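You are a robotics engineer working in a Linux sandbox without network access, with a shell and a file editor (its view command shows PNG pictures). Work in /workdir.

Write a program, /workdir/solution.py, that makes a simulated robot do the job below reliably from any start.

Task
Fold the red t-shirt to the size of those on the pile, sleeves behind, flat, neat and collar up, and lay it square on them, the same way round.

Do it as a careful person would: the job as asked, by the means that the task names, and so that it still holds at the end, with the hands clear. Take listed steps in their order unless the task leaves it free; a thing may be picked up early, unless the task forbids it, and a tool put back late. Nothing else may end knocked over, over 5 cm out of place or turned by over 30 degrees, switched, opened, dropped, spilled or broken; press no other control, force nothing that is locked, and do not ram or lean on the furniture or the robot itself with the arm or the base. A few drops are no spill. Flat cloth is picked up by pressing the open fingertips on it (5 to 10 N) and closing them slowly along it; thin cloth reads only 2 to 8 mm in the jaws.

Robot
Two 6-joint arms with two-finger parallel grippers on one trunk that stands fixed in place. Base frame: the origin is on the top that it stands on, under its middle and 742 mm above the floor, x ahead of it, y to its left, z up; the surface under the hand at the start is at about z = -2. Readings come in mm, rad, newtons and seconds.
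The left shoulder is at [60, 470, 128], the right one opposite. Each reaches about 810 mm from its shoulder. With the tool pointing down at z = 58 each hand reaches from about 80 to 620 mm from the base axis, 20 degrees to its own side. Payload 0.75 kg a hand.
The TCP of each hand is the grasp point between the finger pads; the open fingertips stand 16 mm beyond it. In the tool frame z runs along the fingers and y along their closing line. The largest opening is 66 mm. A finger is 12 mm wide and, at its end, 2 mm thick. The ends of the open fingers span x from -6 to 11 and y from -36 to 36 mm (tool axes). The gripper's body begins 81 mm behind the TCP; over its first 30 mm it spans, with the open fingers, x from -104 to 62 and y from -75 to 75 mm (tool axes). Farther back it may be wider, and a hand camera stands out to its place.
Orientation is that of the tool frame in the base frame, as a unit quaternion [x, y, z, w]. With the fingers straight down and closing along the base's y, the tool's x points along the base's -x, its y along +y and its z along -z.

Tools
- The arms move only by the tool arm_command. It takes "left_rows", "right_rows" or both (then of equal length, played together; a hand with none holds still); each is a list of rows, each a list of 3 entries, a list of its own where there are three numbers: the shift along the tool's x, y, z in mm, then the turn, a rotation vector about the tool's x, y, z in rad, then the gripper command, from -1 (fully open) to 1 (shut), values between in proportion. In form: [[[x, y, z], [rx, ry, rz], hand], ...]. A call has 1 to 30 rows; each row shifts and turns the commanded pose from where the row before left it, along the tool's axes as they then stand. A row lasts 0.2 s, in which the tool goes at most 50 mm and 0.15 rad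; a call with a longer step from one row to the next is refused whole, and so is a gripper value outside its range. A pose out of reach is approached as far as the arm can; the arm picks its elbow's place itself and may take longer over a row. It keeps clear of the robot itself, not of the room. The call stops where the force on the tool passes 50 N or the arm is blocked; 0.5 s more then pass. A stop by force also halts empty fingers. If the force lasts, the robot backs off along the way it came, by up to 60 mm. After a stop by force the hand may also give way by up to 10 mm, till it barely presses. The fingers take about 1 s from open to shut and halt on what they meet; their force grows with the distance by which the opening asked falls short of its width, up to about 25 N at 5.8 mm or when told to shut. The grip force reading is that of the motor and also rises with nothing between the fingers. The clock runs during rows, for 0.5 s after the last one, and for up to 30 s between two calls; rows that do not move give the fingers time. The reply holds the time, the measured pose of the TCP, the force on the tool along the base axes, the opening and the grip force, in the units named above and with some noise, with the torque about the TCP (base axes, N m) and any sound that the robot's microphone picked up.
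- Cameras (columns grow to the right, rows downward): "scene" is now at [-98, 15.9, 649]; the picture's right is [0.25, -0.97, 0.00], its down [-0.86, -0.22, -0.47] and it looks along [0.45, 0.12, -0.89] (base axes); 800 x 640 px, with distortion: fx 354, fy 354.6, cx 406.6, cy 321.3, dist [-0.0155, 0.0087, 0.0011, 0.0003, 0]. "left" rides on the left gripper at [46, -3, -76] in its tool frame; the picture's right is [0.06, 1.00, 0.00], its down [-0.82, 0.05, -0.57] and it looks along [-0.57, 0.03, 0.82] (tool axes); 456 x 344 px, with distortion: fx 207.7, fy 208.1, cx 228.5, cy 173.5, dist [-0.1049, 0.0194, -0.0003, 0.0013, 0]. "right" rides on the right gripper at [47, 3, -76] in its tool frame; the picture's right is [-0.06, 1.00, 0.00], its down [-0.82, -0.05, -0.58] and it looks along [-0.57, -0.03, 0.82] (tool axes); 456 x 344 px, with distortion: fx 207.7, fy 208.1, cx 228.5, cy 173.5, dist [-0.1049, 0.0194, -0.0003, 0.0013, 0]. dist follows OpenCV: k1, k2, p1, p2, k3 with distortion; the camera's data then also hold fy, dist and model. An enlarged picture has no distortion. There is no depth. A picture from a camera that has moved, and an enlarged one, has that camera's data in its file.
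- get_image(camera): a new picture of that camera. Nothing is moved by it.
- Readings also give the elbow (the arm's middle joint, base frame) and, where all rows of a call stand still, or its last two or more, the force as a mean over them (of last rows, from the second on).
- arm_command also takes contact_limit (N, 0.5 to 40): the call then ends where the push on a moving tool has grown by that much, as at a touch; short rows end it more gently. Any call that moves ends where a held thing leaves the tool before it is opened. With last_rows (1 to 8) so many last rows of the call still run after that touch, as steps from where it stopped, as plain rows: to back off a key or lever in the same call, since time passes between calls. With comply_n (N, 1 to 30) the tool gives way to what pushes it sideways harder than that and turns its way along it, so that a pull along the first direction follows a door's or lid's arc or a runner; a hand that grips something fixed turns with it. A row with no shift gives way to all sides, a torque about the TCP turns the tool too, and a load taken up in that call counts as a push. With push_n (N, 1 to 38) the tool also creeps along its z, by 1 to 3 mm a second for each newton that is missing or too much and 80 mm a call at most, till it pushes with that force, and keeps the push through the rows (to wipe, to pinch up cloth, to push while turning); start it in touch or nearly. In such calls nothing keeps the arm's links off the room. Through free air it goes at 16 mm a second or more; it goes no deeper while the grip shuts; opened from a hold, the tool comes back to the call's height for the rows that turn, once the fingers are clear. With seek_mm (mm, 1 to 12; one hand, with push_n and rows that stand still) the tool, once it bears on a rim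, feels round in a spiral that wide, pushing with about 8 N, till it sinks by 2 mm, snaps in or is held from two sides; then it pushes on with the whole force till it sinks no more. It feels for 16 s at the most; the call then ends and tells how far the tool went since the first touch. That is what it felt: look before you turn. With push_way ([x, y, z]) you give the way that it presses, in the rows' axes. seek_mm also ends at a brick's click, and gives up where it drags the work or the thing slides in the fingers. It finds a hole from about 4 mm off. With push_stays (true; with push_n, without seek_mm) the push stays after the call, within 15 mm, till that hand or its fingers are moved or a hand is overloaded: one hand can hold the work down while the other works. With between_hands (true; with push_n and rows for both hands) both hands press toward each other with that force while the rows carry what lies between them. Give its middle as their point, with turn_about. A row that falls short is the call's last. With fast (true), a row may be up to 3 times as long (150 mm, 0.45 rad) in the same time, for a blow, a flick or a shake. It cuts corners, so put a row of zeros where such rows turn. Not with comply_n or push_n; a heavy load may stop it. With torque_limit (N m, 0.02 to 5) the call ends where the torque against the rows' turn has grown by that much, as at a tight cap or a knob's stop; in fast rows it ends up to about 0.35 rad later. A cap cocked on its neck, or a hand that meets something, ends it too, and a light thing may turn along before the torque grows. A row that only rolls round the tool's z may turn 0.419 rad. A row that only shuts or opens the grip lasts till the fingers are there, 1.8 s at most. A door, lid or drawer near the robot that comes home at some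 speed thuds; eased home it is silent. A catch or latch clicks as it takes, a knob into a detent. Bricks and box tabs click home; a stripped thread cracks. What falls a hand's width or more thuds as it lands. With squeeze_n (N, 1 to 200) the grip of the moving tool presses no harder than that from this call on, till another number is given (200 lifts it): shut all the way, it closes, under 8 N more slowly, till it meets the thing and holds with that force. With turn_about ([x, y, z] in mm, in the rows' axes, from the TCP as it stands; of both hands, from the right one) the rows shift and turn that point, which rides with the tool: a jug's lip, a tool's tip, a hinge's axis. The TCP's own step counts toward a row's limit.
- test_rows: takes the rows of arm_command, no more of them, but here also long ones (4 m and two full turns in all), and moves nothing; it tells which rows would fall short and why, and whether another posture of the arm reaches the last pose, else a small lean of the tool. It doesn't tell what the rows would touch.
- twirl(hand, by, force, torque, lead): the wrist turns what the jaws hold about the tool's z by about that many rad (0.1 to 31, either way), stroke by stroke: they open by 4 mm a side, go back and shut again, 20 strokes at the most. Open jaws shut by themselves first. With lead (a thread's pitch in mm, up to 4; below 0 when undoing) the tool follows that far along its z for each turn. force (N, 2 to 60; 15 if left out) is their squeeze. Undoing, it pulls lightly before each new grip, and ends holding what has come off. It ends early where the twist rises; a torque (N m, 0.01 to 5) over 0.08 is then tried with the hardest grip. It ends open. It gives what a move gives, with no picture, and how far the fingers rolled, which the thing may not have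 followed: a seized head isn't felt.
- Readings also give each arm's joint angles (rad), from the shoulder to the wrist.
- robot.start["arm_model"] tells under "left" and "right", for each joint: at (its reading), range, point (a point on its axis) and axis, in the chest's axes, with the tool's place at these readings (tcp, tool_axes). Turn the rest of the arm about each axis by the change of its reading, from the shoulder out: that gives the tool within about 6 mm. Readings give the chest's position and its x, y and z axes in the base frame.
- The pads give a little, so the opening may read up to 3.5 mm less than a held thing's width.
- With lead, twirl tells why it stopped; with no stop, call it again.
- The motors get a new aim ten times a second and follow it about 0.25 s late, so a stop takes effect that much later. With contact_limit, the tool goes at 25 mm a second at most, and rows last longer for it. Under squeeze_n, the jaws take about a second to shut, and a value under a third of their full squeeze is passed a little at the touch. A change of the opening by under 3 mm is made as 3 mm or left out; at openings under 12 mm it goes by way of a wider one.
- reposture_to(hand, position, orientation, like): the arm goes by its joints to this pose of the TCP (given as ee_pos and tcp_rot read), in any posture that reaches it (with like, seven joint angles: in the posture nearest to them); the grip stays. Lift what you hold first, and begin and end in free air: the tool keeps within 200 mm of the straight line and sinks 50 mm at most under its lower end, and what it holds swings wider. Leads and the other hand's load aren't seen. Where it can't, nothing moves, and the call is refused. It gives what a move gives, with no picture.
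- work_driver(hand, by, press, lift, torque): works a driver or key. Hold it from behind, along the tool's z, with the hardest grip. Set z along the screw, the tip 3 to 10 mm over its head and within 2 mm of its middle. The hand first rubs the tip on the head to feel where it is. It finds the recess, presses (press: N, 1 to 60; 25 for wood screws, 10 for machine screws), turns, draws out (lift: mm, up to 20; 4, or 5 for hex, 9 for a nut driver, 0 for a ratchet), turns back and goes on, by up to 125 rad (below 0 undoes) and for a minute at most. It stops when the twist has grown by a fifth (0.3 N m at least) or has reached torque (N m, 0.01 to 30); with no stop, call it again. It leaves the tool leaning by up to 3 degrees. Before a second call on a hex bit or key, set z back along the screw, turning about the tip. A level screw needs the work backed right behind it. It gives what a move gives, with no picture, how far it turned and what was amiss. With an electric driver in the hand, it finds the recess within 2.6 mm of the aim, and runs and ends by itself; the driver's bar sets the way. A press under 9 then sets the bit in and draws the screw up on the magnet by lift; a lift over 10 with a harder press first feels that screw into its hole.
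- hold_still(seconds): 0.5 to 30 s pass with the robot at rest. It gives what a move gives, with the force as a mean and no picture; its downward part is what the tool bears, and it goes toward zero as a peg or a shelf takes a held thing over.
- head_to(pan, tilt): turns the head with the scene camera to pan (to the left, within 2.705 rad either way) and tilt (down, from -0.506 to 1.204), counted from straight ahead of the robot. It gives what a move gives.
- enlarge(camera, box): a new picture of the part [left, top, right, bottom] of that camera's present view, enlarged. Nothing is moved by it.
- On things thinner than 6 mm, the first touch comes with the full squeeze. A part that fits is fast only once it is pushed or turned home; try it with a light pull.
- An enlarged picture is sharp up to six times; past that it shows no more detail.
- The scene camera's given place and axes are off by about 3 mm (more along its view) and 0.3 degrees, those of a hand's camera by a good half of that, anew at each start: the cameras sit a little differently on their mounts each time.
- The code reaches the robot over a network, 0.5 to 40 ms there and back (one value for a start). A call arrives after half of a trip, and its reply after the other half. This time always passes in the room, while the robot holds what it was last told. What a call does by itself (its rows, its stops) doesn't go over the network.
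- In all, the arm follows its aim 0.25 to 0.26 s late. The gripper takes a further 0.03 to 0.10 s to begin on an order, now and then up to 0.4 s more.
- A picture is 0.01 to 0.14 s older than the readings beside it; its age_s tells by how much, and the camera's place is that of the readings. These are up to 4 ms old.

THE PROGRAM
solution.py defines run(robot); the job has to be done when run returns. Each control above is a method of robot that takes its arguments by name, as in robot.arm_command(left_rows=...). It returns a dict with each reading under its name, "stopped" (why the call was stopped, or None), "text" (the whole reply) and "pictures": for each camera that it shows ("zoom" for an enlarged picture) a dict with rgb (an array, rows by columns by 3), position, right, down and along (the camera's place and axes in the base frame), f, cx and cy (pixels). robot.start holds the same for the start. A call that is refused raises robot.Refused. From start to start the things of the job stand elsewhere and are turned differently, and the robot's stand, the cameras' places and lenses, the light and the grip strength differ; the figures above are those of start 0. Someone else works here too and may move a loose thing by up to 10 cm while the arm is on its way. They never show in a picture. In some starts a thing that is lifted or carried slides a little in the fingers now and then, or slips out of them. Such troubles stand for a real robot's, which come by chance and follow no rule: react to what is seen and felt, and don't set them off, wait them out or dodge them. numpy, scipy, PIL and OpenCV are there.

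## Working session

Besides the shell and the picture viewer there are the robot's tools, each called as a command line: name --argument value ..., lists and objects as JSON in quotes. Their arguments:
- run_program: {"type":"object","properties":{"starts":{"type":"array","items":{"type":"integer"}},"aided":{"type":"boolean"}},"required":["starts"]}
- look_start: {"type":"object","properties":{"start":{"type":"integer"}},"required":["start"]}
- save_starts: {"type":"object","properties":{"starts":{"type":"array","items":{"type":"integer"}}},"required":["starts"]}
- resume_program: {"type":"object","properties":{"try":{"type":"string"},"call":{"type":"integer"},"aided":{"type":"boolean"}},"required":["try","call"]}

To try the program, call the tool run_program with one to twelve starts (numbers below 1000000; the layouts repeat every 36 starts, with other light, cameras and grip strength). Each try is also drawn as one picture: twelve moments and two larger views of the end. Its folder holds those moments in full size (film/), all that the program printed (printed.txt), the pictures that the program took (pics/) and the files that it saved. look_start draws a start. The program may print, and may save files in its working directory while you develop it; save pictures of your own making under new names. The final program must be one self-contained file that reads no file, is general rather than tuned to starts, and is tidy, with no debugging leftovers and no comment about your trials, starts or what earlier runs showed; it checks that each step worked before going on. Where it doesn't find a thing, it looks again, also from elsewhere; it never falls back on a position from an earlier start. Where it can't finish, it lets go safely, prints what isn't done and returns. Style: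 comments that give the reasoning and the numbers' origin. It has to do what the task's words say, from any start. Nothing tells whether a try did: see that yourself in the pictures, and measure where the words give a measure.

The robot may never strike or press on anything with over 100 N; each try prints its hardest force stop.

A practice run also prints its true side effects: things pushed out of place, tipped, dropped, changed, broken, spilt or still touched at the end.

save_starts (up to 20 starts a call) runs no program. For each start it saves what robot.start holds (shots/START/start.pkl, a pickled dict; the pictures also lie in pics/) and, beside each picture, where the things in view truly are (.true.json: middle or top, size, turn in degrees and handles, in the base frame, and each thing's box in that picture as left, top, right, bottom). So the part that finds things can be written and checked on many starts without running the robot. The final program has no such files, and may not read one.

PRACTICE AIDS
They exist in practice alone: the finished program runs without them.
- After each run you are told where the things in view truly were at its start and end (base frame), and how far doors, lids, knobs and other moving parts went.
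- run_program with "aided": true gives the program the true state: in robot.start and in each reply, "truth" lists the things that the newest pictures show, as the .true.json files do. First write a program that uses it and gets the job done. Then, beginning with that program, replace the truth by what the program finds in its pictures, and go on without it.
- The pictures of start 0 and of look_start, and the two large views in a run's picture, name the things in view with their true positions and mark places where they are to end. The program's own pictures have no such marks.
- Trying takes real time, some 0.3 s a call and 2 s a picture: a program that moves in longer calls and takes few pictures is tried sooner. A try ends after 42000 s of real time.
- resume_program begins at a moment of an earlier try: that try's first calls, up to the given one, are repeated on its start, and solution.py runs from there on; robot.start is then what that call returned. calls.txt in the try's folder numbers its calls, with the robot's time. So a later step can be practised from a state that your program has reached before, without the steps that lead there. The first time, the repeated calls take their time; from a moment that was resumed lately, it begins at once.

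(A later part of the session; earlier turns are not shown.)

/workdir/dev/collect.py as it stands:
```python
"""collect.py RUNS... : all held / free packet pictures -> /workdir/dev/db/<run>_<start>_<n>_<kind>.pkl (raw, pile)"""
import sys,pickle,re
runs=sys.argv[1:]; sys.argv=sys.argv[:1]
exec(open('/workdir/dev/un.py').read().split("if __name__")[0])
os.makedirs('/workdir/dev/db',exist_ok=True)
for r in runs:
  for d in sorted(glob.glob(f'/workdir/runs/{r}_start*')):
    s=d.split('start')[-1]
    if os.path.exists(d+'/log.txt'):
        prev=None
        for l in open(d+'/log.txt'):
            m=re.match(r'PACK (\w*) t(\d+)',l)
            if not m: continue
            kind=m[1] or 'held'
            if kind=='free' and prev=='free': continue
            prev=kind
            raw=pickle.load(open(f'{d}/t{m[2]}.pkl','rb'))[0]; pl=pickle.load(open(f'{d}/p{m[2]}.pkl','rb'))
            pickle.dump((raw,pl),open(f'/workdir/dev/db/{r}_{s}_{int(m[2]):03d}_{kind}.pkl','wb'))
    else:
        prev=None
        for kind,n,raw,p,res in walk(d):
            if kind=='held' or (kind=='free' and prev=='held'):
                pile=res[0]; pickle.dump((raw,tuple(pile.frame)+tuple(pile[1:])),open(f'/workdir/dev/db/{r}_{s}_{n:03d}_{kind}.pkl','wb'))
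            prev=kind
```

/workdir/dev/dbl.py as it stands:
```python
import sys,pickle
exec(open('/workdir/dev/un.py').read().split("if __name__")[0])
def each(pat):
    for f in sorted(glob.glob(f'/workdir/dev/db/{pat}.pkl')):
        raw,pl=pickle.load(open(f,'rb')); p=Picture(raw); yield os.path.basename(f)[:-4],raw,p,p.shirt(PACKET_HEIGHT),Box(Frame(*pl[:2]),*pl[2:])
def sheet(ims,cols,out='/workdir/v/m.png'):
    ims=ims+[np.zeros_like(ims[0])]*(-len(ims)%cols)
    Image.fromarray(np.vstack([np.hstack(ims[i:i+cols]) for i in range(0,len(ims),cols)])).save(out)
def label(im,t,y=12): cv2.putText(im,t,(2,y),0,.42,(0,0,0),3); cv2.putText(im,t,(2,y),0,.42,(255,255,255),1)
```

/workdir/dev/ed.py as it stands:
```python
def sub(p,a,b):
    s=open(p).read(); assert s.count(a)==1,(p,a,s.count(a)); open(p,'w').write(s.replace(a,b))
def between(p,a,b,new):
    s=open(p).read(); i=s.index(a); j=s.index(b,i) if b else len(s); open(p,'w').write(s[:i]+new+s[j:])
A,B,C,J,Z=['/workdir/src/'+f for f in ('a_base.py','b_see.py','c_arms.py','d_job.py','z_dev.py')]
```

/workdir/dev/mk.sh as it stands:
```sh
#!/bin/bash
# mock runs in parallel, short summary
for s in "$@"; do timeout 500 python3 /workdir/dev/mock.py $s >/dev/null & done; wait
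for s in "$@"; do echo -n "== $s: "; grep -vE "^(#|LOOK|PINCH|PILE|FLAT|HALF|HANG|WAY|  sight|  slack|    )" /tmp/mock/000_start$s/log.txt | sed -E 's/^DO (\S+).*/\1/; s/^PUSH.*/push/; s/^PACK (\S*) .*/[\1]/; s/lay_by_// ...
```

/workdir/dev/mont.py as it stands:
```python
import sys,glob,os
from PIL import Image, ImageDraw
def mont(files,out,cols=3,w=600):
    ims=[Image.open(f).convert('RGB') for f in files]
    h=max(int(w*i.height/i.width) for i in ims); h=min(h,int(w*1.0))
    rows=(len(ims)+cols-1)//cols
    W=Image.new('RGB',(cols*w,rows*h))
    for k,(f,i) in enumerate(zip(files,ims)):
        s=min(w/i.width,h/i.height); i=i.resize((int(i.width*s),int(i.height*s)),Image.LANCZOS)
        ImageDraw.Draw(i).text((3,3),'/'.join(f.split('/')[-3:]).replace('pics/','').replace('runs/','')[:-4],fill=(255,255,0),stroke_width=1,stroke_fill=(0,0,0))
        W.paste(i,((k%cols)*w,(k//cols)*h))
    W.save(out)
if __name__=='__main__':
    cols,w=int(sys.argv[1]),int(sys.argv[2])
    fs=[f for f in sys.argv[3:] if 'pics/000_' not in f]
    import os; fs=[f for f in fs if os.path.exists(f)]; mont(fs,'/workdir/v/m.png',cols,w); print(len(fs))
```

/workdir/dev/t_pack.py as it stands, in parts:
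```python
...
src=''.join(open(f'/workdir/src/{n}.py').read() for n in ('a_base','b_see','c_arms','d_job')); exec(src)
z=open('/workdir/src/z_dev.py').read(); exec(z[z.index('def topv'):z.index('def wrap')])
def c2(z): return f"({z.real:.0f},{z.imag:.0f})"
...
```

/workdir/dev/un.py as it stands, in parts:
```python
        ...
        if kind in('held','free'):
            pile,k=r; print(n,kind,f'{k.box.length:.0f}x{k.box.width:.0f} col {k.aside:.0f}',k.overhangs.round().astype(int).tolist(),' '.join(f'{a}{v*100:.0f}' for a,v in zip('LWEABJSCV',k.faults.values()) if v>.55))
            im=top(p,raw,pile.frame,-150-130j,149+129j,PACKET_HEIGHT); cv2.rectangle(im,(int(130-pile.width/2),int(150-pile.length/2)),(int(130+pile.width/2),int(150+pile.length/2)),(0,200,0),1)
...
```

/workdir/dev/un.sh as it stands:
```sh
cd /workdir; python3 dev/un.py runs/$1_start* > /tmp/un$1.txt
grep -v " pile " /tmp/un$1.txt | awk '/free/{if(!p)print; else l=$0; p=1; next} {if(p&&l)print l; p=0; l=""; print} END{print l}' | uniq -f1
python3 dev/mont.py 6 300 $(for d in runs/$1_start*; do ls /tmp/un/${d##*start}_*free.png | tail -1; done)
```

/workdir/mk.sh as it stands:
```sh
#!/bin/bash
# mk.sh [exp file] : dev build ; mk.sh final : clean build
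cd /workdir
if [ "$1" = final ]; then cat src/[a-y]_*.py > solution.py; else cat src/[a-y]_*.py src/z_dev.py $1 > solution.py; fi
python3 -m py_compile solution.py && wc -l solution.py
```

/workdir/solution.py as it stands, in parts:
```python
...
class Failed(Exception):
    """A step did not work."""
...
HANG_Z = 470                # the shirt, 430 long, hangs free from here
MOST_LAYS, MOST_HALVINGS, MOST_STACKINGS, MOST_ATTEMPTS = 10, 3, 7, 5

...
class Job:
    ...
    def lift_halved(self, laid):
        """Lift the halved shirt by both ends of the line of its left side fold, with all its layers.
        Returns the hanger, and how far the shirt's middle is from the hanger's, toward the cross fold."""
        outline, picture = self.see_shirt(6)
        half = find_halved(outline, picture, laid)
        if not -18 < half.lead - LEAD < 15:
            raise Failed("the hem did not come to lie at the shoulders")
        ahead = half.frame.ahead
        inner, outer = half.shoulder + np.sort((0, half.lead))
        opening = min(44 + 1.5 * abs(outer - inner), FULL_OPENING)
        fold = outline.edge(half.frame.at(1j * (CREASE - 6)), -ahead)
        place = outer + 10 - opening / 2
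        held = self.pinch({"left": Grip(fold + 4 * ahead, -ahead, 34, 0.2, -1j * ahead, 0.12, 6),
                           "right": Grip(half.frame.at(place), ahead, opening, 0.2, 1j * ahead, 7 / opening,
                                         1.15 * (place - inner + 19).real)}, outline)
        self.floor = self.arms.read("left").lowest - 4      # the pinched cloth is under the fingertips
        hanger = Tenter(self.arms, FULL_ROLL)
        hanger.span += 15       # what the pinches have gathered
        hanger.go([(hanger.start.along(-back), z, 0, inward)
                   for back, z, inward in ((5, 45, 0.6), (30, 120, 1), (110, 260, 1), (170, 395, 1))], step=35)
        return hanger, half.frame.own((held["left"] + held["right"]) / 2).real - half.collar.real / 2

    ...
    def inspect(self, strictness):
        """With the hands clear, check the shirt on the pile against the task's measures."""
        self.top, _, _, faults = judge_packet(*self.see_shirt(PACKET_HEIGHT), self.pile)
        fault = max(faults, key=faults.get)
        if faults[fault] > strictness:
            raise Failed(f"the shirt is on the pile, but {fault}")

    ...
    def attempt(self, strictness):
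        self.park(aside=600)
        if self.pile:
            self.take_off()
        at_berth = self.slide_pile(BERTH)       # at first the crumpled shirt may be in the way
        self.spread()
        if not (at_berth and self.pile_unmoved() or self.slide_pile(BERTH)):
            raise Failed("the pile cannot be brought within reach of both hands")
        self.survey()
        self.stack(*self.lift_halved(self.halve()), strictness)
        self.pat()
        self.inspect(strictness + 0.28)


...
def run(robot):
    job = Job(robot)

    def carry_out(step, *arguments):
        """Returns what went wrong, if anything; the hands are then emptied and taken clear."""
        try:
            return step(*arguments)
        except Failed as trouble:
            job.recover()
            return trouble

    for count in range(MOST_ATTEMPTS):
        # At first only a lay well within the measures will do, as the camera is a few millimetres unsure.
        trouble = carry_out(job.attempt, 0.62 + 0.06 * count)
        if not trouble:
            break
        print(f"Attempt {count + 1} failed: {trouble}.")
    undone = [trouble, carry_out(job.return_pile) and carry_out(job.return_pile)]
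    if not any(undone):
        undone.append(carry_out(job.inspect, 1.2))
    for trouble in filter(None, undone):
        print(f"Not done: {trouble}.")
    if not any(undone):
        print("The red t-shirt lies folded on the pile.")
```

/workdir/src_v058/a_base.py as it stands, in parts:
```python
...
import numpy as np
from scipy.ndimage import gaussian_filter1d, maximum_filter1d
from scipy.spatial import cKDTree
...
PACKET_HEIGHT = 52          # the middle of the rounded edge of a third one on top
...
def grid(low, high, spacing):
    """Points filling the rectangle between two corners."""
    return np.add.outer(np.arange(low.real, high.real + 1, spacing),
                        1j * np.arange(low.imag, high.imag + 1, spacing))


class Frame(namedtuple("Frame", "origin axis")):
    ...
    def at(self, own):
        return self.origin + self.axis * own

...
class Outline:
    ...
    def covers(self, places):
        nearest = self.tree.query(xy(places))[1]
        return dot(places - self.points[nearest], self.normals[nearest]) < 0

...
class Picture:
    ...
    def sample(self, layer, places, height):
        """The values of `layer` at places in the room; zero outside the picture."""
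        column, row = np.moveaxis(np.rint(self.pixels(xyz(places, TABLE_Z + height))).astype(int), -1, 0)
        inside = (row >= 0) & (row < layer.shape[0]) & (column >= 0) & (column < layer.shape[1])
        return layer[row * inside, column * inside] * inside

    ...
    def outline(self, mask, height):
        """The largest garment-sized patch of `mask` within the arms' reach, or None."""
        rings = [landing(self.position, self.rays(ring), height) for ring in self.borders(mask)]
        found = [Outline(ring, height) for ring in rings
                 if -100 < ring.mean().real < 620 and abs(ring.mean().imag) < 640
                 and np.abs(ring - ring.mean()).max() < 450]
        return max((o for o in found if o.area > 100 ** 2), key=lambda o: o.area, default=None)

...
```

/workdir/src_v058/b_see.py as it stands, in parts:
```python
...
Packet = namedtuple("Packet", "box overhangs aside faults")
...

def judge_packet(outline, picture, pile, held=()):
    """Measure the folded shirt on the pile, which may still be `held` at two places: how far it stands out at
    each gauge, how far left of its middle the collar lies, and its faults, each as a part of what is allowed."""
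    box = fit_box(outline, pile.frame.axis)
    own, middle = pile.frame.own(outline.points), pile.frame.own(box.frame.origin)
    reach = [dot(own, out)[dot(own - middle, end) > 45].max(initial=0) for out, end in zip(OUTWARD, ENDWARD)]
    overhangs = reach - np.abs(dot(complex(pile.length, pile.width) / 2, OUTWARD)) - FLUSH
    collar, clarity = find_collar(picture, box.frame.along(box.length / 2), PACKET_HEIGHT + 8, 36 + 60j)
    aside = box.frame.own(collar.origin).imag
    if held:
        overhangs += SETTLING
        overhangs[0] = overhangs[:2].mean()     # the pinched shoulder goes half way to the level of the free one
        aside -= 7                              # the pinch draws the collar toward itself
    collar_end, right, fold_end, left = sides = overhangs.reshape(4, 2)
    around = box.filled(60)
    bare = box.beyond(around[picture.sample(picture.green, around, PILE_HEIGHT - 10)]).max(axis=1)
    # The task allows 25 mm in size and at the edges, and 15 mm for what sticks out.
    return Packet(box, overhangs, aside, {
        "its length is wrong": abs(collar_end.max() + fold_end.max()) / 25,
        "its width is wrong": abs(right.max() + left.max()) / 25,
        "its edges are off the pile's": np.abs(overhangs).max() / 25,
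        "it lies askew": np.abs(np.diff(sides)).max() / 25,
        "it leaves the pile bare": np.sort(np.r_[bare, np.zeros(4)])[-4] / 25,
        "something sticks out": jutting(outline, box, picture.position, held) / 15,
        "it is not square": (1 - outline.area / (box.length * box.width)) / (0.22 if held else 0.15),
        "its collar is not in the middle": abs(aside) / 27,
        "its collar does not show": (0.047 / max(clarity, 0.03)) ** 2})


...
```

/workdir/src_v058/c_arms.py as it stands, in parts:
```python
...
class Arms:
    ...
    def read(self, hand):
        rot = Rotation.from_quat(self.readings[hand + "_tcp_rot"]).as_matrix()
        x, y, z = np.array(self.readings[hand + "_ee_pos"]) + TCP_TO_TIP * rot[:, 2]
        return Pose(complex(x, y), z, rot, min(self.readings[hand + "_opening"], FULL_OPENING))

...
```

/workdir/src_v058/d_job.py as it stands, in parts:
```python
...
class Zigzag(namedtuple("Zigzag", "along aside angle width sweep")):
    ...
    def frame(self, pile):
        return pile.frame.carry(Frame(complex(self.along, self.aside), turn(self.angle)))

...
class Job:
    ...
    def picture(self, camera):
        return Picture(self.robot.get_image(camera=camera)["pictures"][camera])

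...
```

```bash
cd /workdir && python3 - <<'E'
exec(open('dev/ed.py').read())
sub(A,"from scipy.ndimage import gaussian_filter1d, maximum_filter1d","from scipy.ndimage import gaussian_filter1d, maximum_filter1d, median_filter")
sub(B,'''def judge_packet(outline, picture, pile, held=()):''','''def crookedness(outline, box):
    """How far the right side fold, which no hand draws taut, strays from a straight line."""
    own = box.frame.own(outline.points)
    side = own[(own.imag < -0.3 * box.width) & (np.abs(own.real) < 0.38 * box.length)]
    if len(side) < 10:
        return box.width / 5
    return np.ptp(side.imag - np.polyval(np.polyfit(side.real, side.imag, 1), side.real))


def shadowed(outline, picture, box):
    """The area of the folded shirt's top that lies in shadows as deep as only bunched cloth casts them."""
    corner = complex(box.length, box.width) / 2 - (8 + 8j)
    places = box.frame.at(grid(20 - corner, corner, 2))     # without the cross fold, which curves away from the light
    light = picture.sample(picture.light, places, PACKET_HEIGHT)
    plain = outline.covers(places) & ~picture.sample(picture.green, places, PACKET_HEIGHT)
    return 4 * np.sum(plain & (light < 0.7 * np.minimum(median_filter(light, 15), np.median(light))))


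def judge_packet(outline, picture, pile, held=()):''')
sub(B,'''    aside = box.frame.own(collar.origin).imag
''','''    astray = box.frame.own(collar.origin) - box.length / 2
''')
sub(B,'''        aside -= 7                              # the pinch draws the collar toward itself
''','''        astray = 0.8 * (astray + 10 - 7j)       # the pinch draws the collar toward itself
''')
sub(B,"Packet(box, overhangs, aside, {","Packet(box, overhangs, astray.imag, {")
sub(B,'''        "its collar is not in the middle": abs(aside) / 27,
''','''        "its side is not straight": crookedness(outline, box) / 22,
        "it is not smooth": 0 if held else shadowed(outline, picture, box) / 600,
        "its collar is not in the middle": np.hypot(astray.imag, astray.real / 2) / 24,
''')
for p in ('dev/un.py','src/z_dev.py'): sub('/workdir/'+p,"'LWEABJSCV'","'LWEABJSKMCV'")
E
cat > dev/t_f.py <<'E'
exec(open('/workdir/dev/dbl.py').read())
for tag,raw,p,o,pile in each(sys.argv[1]):
    k=judge_packet(o,p,pile); F=dict(zip('LWEABJSKMCV',k.faults.values()))
    print(tag[:11],f"M{F['M']*100:.0f}",' '.join(f'{a}{v*100:.0f}' for a,v in F.items() if v>.7),end=' | ')
E
python3 dev/t_f.py '*free'
```

```text
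046_101_022 M7  | 046_104_019 M5  | 046_107_011 M1 J75 | 046_108_012 M21 J98 | 046_109_012 M9  | 046_111_010 M6 K90 | 053_112_017 M9  | 053_113_020 M3  | 053_114_013 M8 W71 A77 | 053_118_014 M2 J82 | 053_119_014 M17 C84 | 053_120_011 M7  | 053_121_014 M8 C87 | 053_123_019 M9 L71 A76 | 054_304_445 M1 W72 | 054_306_223 M12  | 054_307_194 M5  | 054_308_220 M11  | 054_309_183 M17  | 054_310_314 M5  | 054_311_249 M10  | 054_312_186 M34 K91 | 054_313_206 M15  | 054_314_277 M19 J147 | 054_314_526 M16  | 054_315_175 M7  | 058_316_351 M2  | 058_317_165 M11 L73 | 058_318_210 M8  | 058_319_282 M170 M170 | 058_320_171 M11  | 058_321_199 M3  | 058_322_535 M51 L83 K90 C121 | 058_323_197 M8  | 058_324_217 M6 W73 E74 A95 | 058_324_522 M20 K107 | 058_325_405 M2 L71 | 058_326_678 M36  | 058_347_162 M11 J71 K73 | 
```

```bash
cd /workdir && python3 - <<'E'
exec(open('dev/ed.py').read())
sub(B,"shadowed(outline, picture, box) / 600","shadowed(outline, picture, box) / 450")
sub(J,"= 10, 3, 7, 5","= 10, 3, 7, 7")
sub(J,"self.inspect(strictness + 0.28)","self.inspect(strictness + 0.2)")
sub(J,"0.62 + 0.06 * count","0.62 + 0.05 * count")
sub(J,'''            raise Failed("the hem did not come to lie at the shoulders")
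''','''            raise Failed("the hem did not come to lie at the shoulders")
        if abs(half.collar.imag) > 20:
            raise Failed("the halves lie askew on each other")
''')
E
./mk.sh final; python3 -m pyflakes solution.py 2>/dev/null; awk 'length>125' solution.py | wc -l
for r in 054 058; do python3 dev/un.py runs/${r}_start* > /tmp/un$r.txt & done; wait; cat /tmp/un054.txt /tmp/un058.txt | awk '/==/{if(l)print s,l; s=$2; l=""} /free/{l=$0} END{print s,l}'
```

```text
1588 solution.py
3
304 476 free 208x202 col 9 [-12, -2, 5, 6, -12, -9, 7, 19] W102 E77
306 236 free 212x201 col 9 [-3, 6, 11, 8, -1, 1, 3, 1] 
307 207 free 215x189 col 1 [0, 17, 2, -7, -2, -2, -2, 9] L60 E67 A68
308 242 free 227x185 col 10 [-7, 8, 2, -2, 5, 9, 4, -3] L67 A59 J76
309 196 free 226x198 col 1 [7, 11, 1, 3, -3, -6, 5, 10] 
310 337 free 213x193 col 5 [-12, -5, 14, 0, 7, -7, 3, 7] W83 E56 A57
311 255 free 226x191 col -2 [-7, 4, 7, -8, -3, 10, -6, 1] L57 A58
312 208 free 234x177 col -8 [8, 2, 5, 0, 5, 4, -14, -8] K92
313 219 free 216x181 col 0 [-3, 2, 8, -1, -8, 0, -5, 3] 
314 548 free 217x192 col 3 [-2, -4, 15, 9, 11, 13, -1, -3] W57 E60
315 189 free 217x194 col 10 [7, 7, 1, 3, -2, -8, 3, 7] 
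316 373 free 209x186 col 2 [-8, -3, 11, 5, 5, -6, -7, -8] J63
317 188 free 223x179 col 3 [4, 13, -2, -6, 3, -5, -7, -6] L62
318 232 free 216x188 col 13 [4, 7, -3, -13, -4, -4, 16, 12] E64 C65
319 304 free 226x186 col 6 [6, 18, 5, 0, 5, 3, 3, -1] L92 E72 M202
320 195 free 214x184 col -5 [-8, 8, 9, 4, -10, -7, -1, 4] A64
321 221 free 216x194 col 8 [-2, 3, 9, 2, 7, -2, 3, 11] W78 J57
322 548 free 231x183 col -28 [9, 4, 4, -10, 13, 3, 1, 5] L85 A55 K90 M69 C136
323 210 free 182x216 col 30 [-25, -28, 10, 12, -20, -14, 18, 19] L159 W123 E110 C134
324 535 free 207x187 col -18 [-2, 7, 8, 14, -15, -12, -6, -2] E59 K117 C76
325 427 free 220x177 col 5 [5, 9, -9, -8, -1, 2, 0, -6] 
326 691 free 221x178 col -12 [-1, 7, -3, -6, 5, 4, 0, -6] M56 C58
347 186 free 213x182 col -12 [4, 5, 6, 6, -8, -15, -4, -5] E58 K72
```

```bash
cd /workdir && awk 'length>120{print FILENAME": "FNR": "$0}' solution.py | cut -c1-170; bash dev/mk.sh 2>/dev/null | head -0; ./mk.sh final; cp solution.py sol_059.py; rm -rf src_v059; cp -r src src_v059; python3 -c "import solution"
```

```text
solution.py: 55: LEAD = 21                   # of the hem beyond the halved shirt's shoulders: it then ends just short of the collar's tips
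solution.py: 368:     fold = outline.fit(resample([corner + 25, corner, -corner, -corner + 25], 6), laid.along(-20), spread=(30, 0.2, 0.03))
solution.py: 621:     """The pose at a place. If the reach asks for that, it leans away from the shoulder, and at last falls a little short."""
solution.py: 1001:                 (0.15 * self.sweep + 9j - left, self.width - 55, 0.5), (-33j, 55, 0.7), (40j, 36, 0.7), (left - 13j, 24, 0.7)]
solution.py: 1093:         """Pinch the shirt's edge with one hand or both. Returns where the fingers have closed, as the scene camera sees it."""
solution.py: 1109:             self.correct({hand: goal.place - shifts[hand] for hand, goal in goals.items()}, grips, outline, views, shifts)
solution.py: 1246:         self.arms.move({hand: [carrying(hand, now.place + shift, TABLE_Z + 30, now.facing) for shift in (0, by)]}, step=30)
solution.py: 1501:     """Both hands carrying the cloth as one rigid bar. They turn with it, till their wrists have rolled by `most_roll`."""
solution.py: 1561:             leaning(tilt * frame.axis) @ leaning(-1j * SIDE[hand] * 1.1 * inward * frame.axis) @ turned @ self.pinched[hand].rot,
1588 solution.py
```

run_program --starts '[327,328,329,330,331,332,333,334,335,336,337,338]'

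```text
start 327: the program ran to its end; ended at 238 s after 183 calls; force stops 0; side effects: none; picture: runs/059_start327/film.png
truly, at the start (base frame, mm): red t-shirt middle [376.0, 121.0, 22.0], its own corners (two of the hem, then the upper outer ends) [[387.0, 136.0, -3.0], [322.0, 121.0, -3.0], [281.0, 110.0, 1.0], [465.0, 162.0, -3.0]], the middle of its top edge [266.0, 154.0, -3.0], 24% lying open; folded green t-shirt middle [232.0, -246.0, 26.0]; folded blue t-shirt middle [238.0, -240.0, 6.0]
truly, at the end (base frame, mm): red t-shirt middle [235.0, -265.0, 46.0], its own corners (two of the hem, then the upper outer ends) [[333.0, -262.0, 37.0], [337.0, -300.0, 37.0], [241.0, -220.0, 33.0], [281.0, -263.0, 45.0]], the middle of its top edge [331.0, -275.0, 48.0], 25% lying open; folded green t-shirt middle [234.0, -259.0, 24.0]; folded blue t-shirt middle [239.0, -254.0, 5.0]; blue washing tub middle [632.0, 557.0, 31.0], turned -11.0 degrees
The red t-shirt lies folded on the pile.

start 328: the program ran to its end; ended at 313 s after 259 calls; force stops 0; side effects: none; picture: runs/059_start328/film.png
truly, at the start (base frame, mm): red t-shirt middle [405.0, 105.0, 18.0], its own corners (two of the hem, then the upper outer ends) [[409.0, 123.0, -7.0], [357.0, 82.0, -6.0], [324.0, 55.0, -2.0], [468.0, 181.0, -7.0]], the middle of its top edge [291.0, 88.0, -6.0], 24% lying open; folded green t-shirt middle [328.0, -272.0, 22.0]; folded blue t-shirt middle [334.0, -267.0, 2.0]; blue washing tub middle [630.0, 527.0, 27.0], turned -10.0 degrees
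truly, at the end (base frame, mm): red t-shirt middle [321.0, -256.0, 42.0], its own corners (two of the hem, then the upper outer ends) [[422.0, -238.0, 41.0], [420.0, -306.0, 34.0], [356.0, -213.0, 28.0], [363.0, -250.0, 46.0]], the middle of its top edge [410.0, -278.0, 39.0], 25% lying open; folded green t-shirt middle [329.0, -259.0, 20.0]; folded blue t-shirt middle [335.0, -256.0, 1.0]; blue washing tub middle [630.0, 527.0, 27.0], turned -10.0 degrees
The red t-shirt lies folded on the pile.

start 329: the program ran to its end; ended at 256 s after 200 calls; force stops 0; side effects: none; picture: runs/059_start329/film.png
truly, at the start (base frame, mm): red t-shirt middle [417.0, 4.0, 22.0], its own corners (two of the hem, then the upper outer ends) [[430.0, 17.0, -2.0], [364.0, 11.0, -2.0], [322.0, 7.0, 2.0], [512.0, 31.0, -3.0]], the middle of its top edge [313.0, 53.0, -2.0], 24% lying open; folded green t-shirt middle [446.0, -407.0, 26.0]; folded blue t-shirt middle [455.0, -406.0, 6.0]
truly, at the end (base frame, mm): red t-shirt middle [425.0, -379.0, 47.0], its own corners (two of the hem, then the upper outer ends) [[505.0, -430.0, 40.0], [499.0, -419.0, 38.0], [474.0, -337.0, 36.0], [464.0, -394.0, 52.0]], the middle of its top edge [509.0, -451.0, 42.0], 25% lying open; folded green t-shirt middle [432.0, -389.0, 24.0]; folded blue t-shirt middle [439.0, -388.0, 6.0]
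The red t-shirt lies folded on the pile.

start 330: the program ran to its end; ended at 242 s after 184 calls; force stops 0; side effects: none; picture: runs/059_start330/film.png
truly, at the start (base frame, mm): red t-shirt middle [276.0, 62.0, 22.0], its own corners (two of the hem, then the upper outer ends) [[279.0, 81.0, -2.0], [229.0, 37.0, -2.0], [198.0, 8.0, 2.0], [336.0, 141.0, -3.0]], the middle of its top edge [163.0, 40.0, -2.0], 24% lying open; folded green t-shirt middle [182.0, -222.0, 26.0]; folded blue t-shirt middle [184.0, -214.0, 6.0]
truly, at the end (base frame, mm): red t-shirt middle [166.0, -220.0, 48.0], its own corners (two of the hem, then the upper outer ends) [[268.0, -185.0, 39.0], [272.0, -211.0, 38.0], [140.0, -148.0, 38.0], [184.0, -239.0, 50.0]], the middle of its top edge [267.0, -201.0, 44.0], 25% lying open; blue washing tub middle [595.0, 509.0, 32.0], turned -12.0 degrees
The red t-shirt lies folded on the pile.

start 331: the program ran to its end; ended at 246 s after 179 calls; force stops 0; side effects: none; picture: runs/059_start331/film.png
truly, at the start (base frame, mm): red t-shirt middle [239.0, 70.0, 16.0], its own corners (two of the hem, then the upper outer ends) [[241.0, 89.0, -8.0], [193.0, 43.0, -8.0], [163.0, 13.0, -4.0], [295.0, 152.0, -9.0]], the middle of its top edge [127.0, 43.0, -8.0], 24% lying open; folded green t-shirt middle [302.0, -282.0, 20.0]; folded blue t-shirt middle [302.0, -274.0, 0.0]; blue washing tub middle [461.0, 469.0, 26.0], turned -6.0 degrees
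truly, at the end (base frame, mm): red t-shirt middle [299.0, -267.0, 41.0], its own corners (two of the hem, then the upper outer ends) [[366.0, -186.0, 32.0], [393.0, -218.0, 32.0], [264.0, -216.0, 29.0], [349.0, -244.0, 47.0]], the middle of its top edge [393.0, -213.0, 46.0], 26% lying open; blue washing tub middle [461.0, 469.0, 26.0], turned -6.0 degrees; folded green t-shirt middle [307.0, -266.0, 19.0]; folded blue t-shirt middle [308.0, -261.0, 0.0]
The red t-shirt lies folded on the pile.

start 332: the program ran to its end; ended at 211 s after 164 calls; force stops 0; side effects: none; picture: runs/059_start332/film.png
truly, at the start (base frame, mm): red t-shirt middle [311.0, 8.0, 20.0], its own corners (two of the hem, then the upper outer ends) [[321.0, 24.0, -4.0], [258.0, 3.0, -4.0], [218.0, -12.0, 0.0], [397.0, 57.0, -4.0]], the middle of its top edge [198.0, 31.0, -4.0], 24% lying open; folded green t-shirt middle [306.0, -364.0, 24.0]; folded blue t-shirt middle [309.0, -356.0, 5.0]; blue washing tub middle [558.0, 510.0, 30.0], turned -11.0 degrees
truly, at the end (base frame, mm): red t-shirt middle [278.0, -379.0, 47.0], its own corners (two of the hem, then the upper outer ends) [[366.0, -342.0, 39.0], [351.0, -332.0, 36.0], [276.0, -310.0, 35.0], [331.0, -358.0, 55.0]], the middle of its top edge [381.0, -350.0, 40.0], 25% lying open; folded green t-shirt middle [293.0, -378.0, 23.0]; folded blue t-shirt middle [298.0, -372.0, 4.0]; blue washing tub middle [558.0, 510.0, 30.0], turned -11.0 degrees
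The red t-shirt lies folded on the pile.

start 333: the program ran to its end; ended at 237 s after 175 calls; force stops 0; side effects: none; picture: runs/059_start333/film.png
truly, at the start (base frame, mm): red t-shirt middle [322.0, 54.0, 20.0], its own corners (two of the hem, then the upper outer ends) [[330.0, 71.0, -5.0], [270.0, 42.0, -5.0], [232.0, 24.0, -1.0], [402.0, 113.0, -5.0]], the middle of its top edge [208.0, 64.0, -5.0], 24% lying open; folded green t-shirt middle [385.0, -195.0, 24.0]; folded blue t-shirt middle [388.0, -187.0, 4.0]; blue washing tub middle [521.0, 553.0, 29.0], turned -10.0 degrees
truly, at the end (base frame, mm): red t-shirt middle [376.0, -199.0, 45.0], its own corners (two of the hem, then the upper outer ends) [[464.0, -132.0, 34.0], [474.0, -188.0, 35.0], [382.0, -153.0, 29.0], [423.0, -190.0, 53.0]], the middle of its top edge [472.0, -170.0, 47.0], 26% lying open; blue washing tub middle [521.0, 553.0, 29.0], turned -10.0 degrees
The red t-shirt lies folded on the pile.

start 334: the program ran to its end; ended at 250 s after 187 calls; force stops 0; side effects: none; picture: runs/059_start334/film.png
truly, at the start (base frame, mm): red t-shirt middle [269.0, 110.0, 22.0], its own corners (two of the hem, then the upper outer ends) [[275.0, 128.0, -2.0], [219.0, 92.0, -2.0], [184.0, 68.0, 2.0], [340.0, 180.0, -2.0]], the middle of its top edge [155.0, 104.0, -2.0], 24% lying open; folded green t-shirt middle [361.0, -219.0, 26.0]; folded blue t-shirt middle [365.0, -211.0, 7.0]; blue washing tub middle [504.0, 533.0, 32.0], turned -10.0 degrees
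truly, at the end (base frame, mm): red t-shirt middle [346.0, -233.0, 48.0], its own corners (two of the hem, then the upper outer ends) [[437.0, -215.0, 39.0], [431.0, -230.0, 39.0], [351.0, -190.0, 35.0], [403.0, -219.0, 56.0]], the middle of its top edge [443.0, -205.0, 44.0], 27% lying open; blue washing tub middle [504.0, 533.0, 32.0], turned -10.0 degrees; folded green t-shirt middle [353.0, -229.0, 25.0]
The red t-shirt lies folded on the pile.

start 335: the program ran to its end; ended at 259 s after 192 calls; force stops 0; side effects: none; picture: runs/059_start335/film.png
truly, at the start (base frame, mm): red t-shirt middle [290.0, 65.0, 18.0], its own corners (two of the hem, then the upper outer ends) [[294.0, 84.0, -7.0], [242.0, 42.0, -6.0], [209.0, 16.0, -2.0], [354.0, 141.0, -7.0]], the middle of its top edge [176.0, 49.0, -6.0], 24% lying open; folded green t-shirt middle [203.0, -258.0, 22.0]; folded blue t-shirt middle [211.0, -254.0, 2.0]; blue washing tub middle [517.0, 478.0, 27.0], turned -10.0 degrees
truly, at the end (base frame, mm): red t-shirt middle [199.0, -248.0, 45.0], its own corners (two of the hem, then the upper outer ends) [[295.0, -277.0, 37.0], [288.0, -265.0, 34.0], [237.0, -190.0, 34.0], [229.0, -266.0, 48.0]], the middle of its top edge [291.0, -285.0, 42.0], 24% lying open; blue washing tub middle [517.0, 478.0, 27.0], turned -10.0 degrees; folded green t-shirt middle [208.0, -262.0, 21.0]; folded blue t-shirt middle [213.0, -259.0, 2.0]
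The red t-shirt lies folded on the pile.

start 336: the program ran to its end; ended at 269 s after 200 calls; force stops 0; side effects: none; picture: runs/059_start336/film.png
truly, at the start (base frame, mm): red t-shirt middle [244.0, 178.0, 20.0], its own corners (two of the hem, then the upper outer ends) [[251.0, 195.0, -4.0], [193.0, 164.0, -4.0], [156.0, 143.0, 0.0], [320.0, 241.0, -5.0]], the middle of its top edge [129.0, 182.0, -4.0], 24% lying open; folded green t-shirt middle [370.0, -252.0, 24.0]; folded blue t-shirt middle [373.0, -244.0, 4.0]; blue washing tub middle [469.0, 632.0, 30.0], turned -4.0 degrees
truly, at the end (base frame, mm): red t-shirt middle [360.0, -253.0, 45.0], its own corners (two of the hem, then the upper outer ends) [[443.0, -210.0, 45.0], [449.0, -245.0, 36.0], [358.0, -201.0, 34.0], [411.0, -273.0, 44.0]], the middle of its top edge [458.0, -233.0, 44.0], 26% lying open; blue washing tub middle [469.0, 632.0, 30.0], turned -4.0 degrees; folded green t-shirt middle [364.0, -256.0, 23.0]; folded blue t-shirt middle [366.0, -250.0, 4.0]
The red t-shirt lies folded on the pile.

start 337: the program ran to its end; ended at 235 s after 178 calls; force stops 0; side effects: none; picture: runs/059_start337/film.png
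truly, at the start (base frame, mm): red t-shirt middle [193.0, 46.0, 24.0], its own corners (two of the hem, then the upper outer ends) [[199.0, 64.0, 0.0], [143.0, 27.0, 0.0], [108.0, 4.0, 4.0], [264.0, 115.0, 0.0]], the middle of its top edge [79.0, 40.0, 0.0], 24% lying open; folded green t-shirt middle [345.0, -336.0, 29.0]; folded blue t-shirt middle [352.0, -332.0, 9.0]; blue washing tub middle [468.0, 481.0, 34.0], turned -6.0 degrees
truly, at the end (base frame, mm): red t-shirt middle [332.0, -346.0, 49.0], its own corners (two of the hem, then the upper outer ends) [[442.0, -358.0, 41.0], [407.0, -367.0, 42.0], [327.0, -313.0, 36.0], [398.0, -387.0, 48.0]], the middle of its top edge [429.0, -376.0, 49.0], 27% lying open; blue washing tub middle [468.0, 481.0, 34.0], turned -6.0 degrees; folded green t-shirt middle [337.0, -341.0, 26.0]; folded blue t-shirt middle [343.0, -338.0, 8.0]
The red t-shirt lies folded on the pile.

start 338: the program ran to its end; ended at 215 s after 168 calls; force stops 0; side effects: none; picture: runs/059_start338/film.png
truly, at the start (base frame, mm): red t-shirt middle [193.0, 150.0, 19.0], its own corners (two of the hem, then the upper outer ends) [[205.0, 165.0, -6.0], [139.0, 151.0, -6.0], [98.0, 142.0, -2.0], [284.0, 189.0, -6.0]], the middle of its top edge [84.0, 187.0, -6.0], 24% lying open; folded green t-shirt middle [242.0, -192.0, 23.0]; folded blue t-shirt middle [249.0, -188.0, 3.0]; blue washing tub middle [444.0, 598.0, 28.0], turned -8.0 degrees
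truly, at the end (base frame, mm): red t-shirt middle [223.0, -179.0, 42.0], its own corners (two of the hem, then the upper outer ends) [[329.0, -185.0, 34.0], [312.0, -214.0, 34.0], [256.0, -137.0, 29.0], [255.0, -166.0, 42.0]], the middle of its top edge [330.0, -209.0, 42.0], 28% lying open; blue washing tub middle [444.0, 598.0, 28.0], turned -8.0 degrees
The red t-shirt lies folded on the pile.
```

```bash
cd /workdir; bash dev/un.sh 059 | grep -v held
```

```text
== 327
146 half (216,-12) lead 21
182 free 210x180 col 5 [-1, 3, 9, 4, -6, -13, -10, -7] 
205 free 209x182 col 1 [-2, 3, 11, 5, -7, -14, -7, -5] 
== 328
149 half (207,2) lead 30
267 free 219x181 col 2 [-5, 0, -2, -6, 1, 0, -5, 1] 
280 free 219x183 col 2 [-9, -2, 1, -6, 0, 3, -3, 2] 
== 329
144 half (217,-1) lead 18
207 free 225x173 col 2 [-2, 6, -8, -10, 5, -1, 2, 4] 
220 free 226x174 col 3 [8, 9, -8, -8, 9, -1, 2, 4] L71
== 330
147 half (207,-8) lead 34
193 free 221x165 col -6 [2, -8, -10, -11, 8, -4, -1, -11] 
207 free 221x168 col -8 [-7, -7, -6, -9, 11, -5, 5, -7] A65
== 331
127 half (206,-14) lead 12
179 free 214x179 col -12 [0, 6, -2, -6, 6, -5, 4, 5] 
201 free 185x211 col 23 [-12, -18, 14, 6, -10, -9, 19, 24] L86 W149 E94 C98 V61
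== 332
108 half (218,-4) lead 16
175 free 226x174 col 3 [3, 1, -3, -2, 0, -4, -5, 1] 
189 free 180x221 col 29 [-28, -27, 20, 13, -22, -18, 16, 28] L178 W189 E110 C122 V101
== 333
124 half (213,-7) lead 19
175 free 212x184 col 3 [11, 2, 4, -6, -2, -10, -5, 0] 
197 free 212x188 col 1 [6, 3, 8, -5, -4, -11, -4, 2] 
== 334
140 half (215,-13) lead 14
189 free 215x189 col 1 [-1, 0, 1, 6, -9, -6, -8, 0] V56
211 free 213x192 col 4 [-1, 0, 5, 7, -7, -6, -7, 2] 
== 335
144 half (208,-9) lead 32
193 free 221x165 col -1 [-14, 2, -12, -15, -1, 4, -7, 1] E60 A62 J72 K59
215 free 220x166 col 3 [-13, 0, -11, -15, -4, 4, -5, 2] E59 J74 K65
== 336
160 half (211,-1) lead 24
209 free 212x180 col 2 [11, 1, -3, -5, -4, -4, 1, 0] 
222 free 210x184 col 4 [4, 0, 1, -4, -6, -5, 4, 1] 
== 337
128 half (206,-19) lead 30
178 free 208x193 col -4 [5, 5, 8, 7, -12, -16, -13, 3] E64 A65
200 free 211x192 col -7 [6, 5, 8, 6, -10, -13, -13, 3] A64
== 338
110 half (213,-1) lead 16
176 free 218x193 col -4 [9, 13, -1, 4, 0, 1, 4, 4] L57
189 free 215x193 col -2 [7, 11, 0, 4, -2, 0, 5, 4] 
12
```

View /workdir/v/m.png

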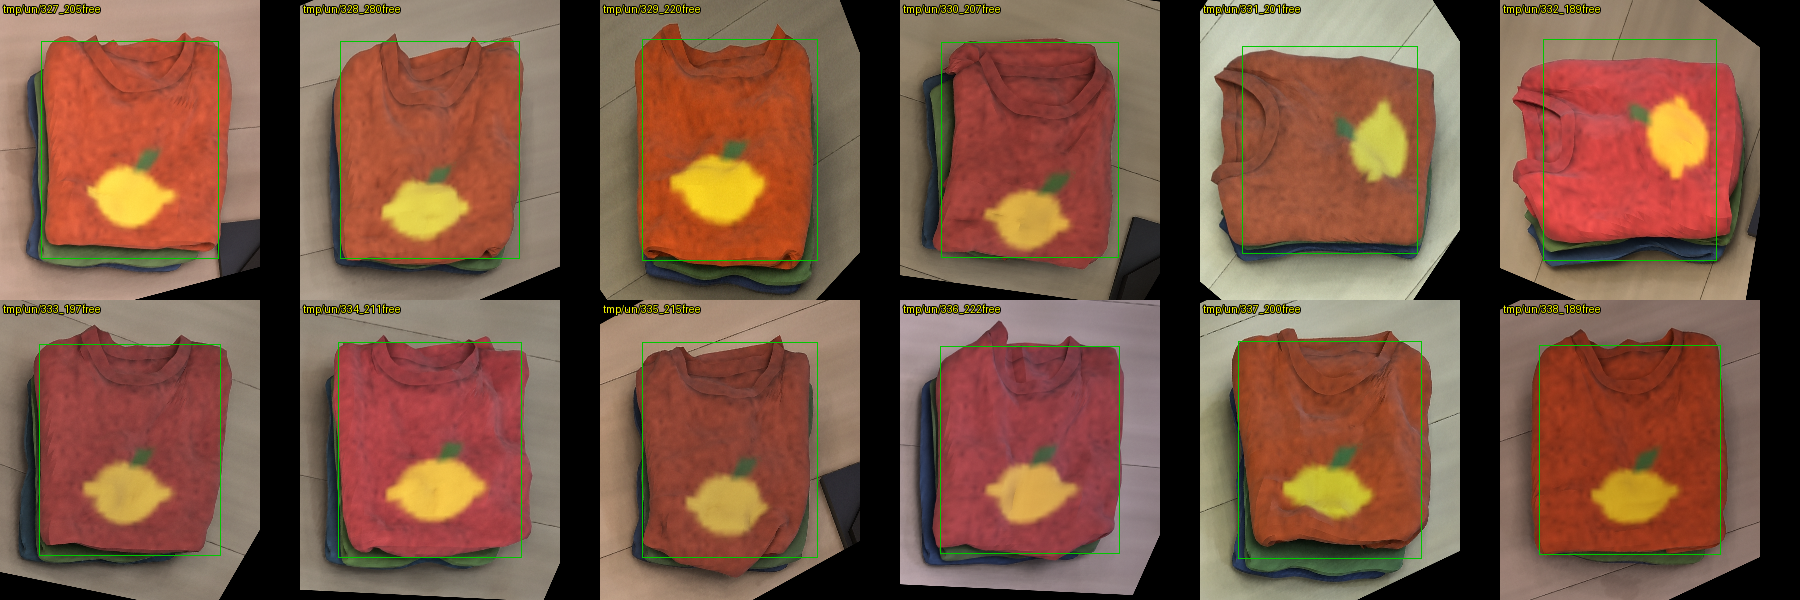

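```bash
cd /workdir && ls runs/059_start331/film | tail -4; python3 dev/mont.py 4 440 $(for s in 330 331 332 335; do echo runs/059_start$s/pics/006_zoom.png; done) $(for s in 330 331 332 335; do ls runs/059_start$s/pics/*zoom.png | tail -1; done)
```

```text
08_201s.png
09_214s.png
10_233s.png
11_246s.png
8
```

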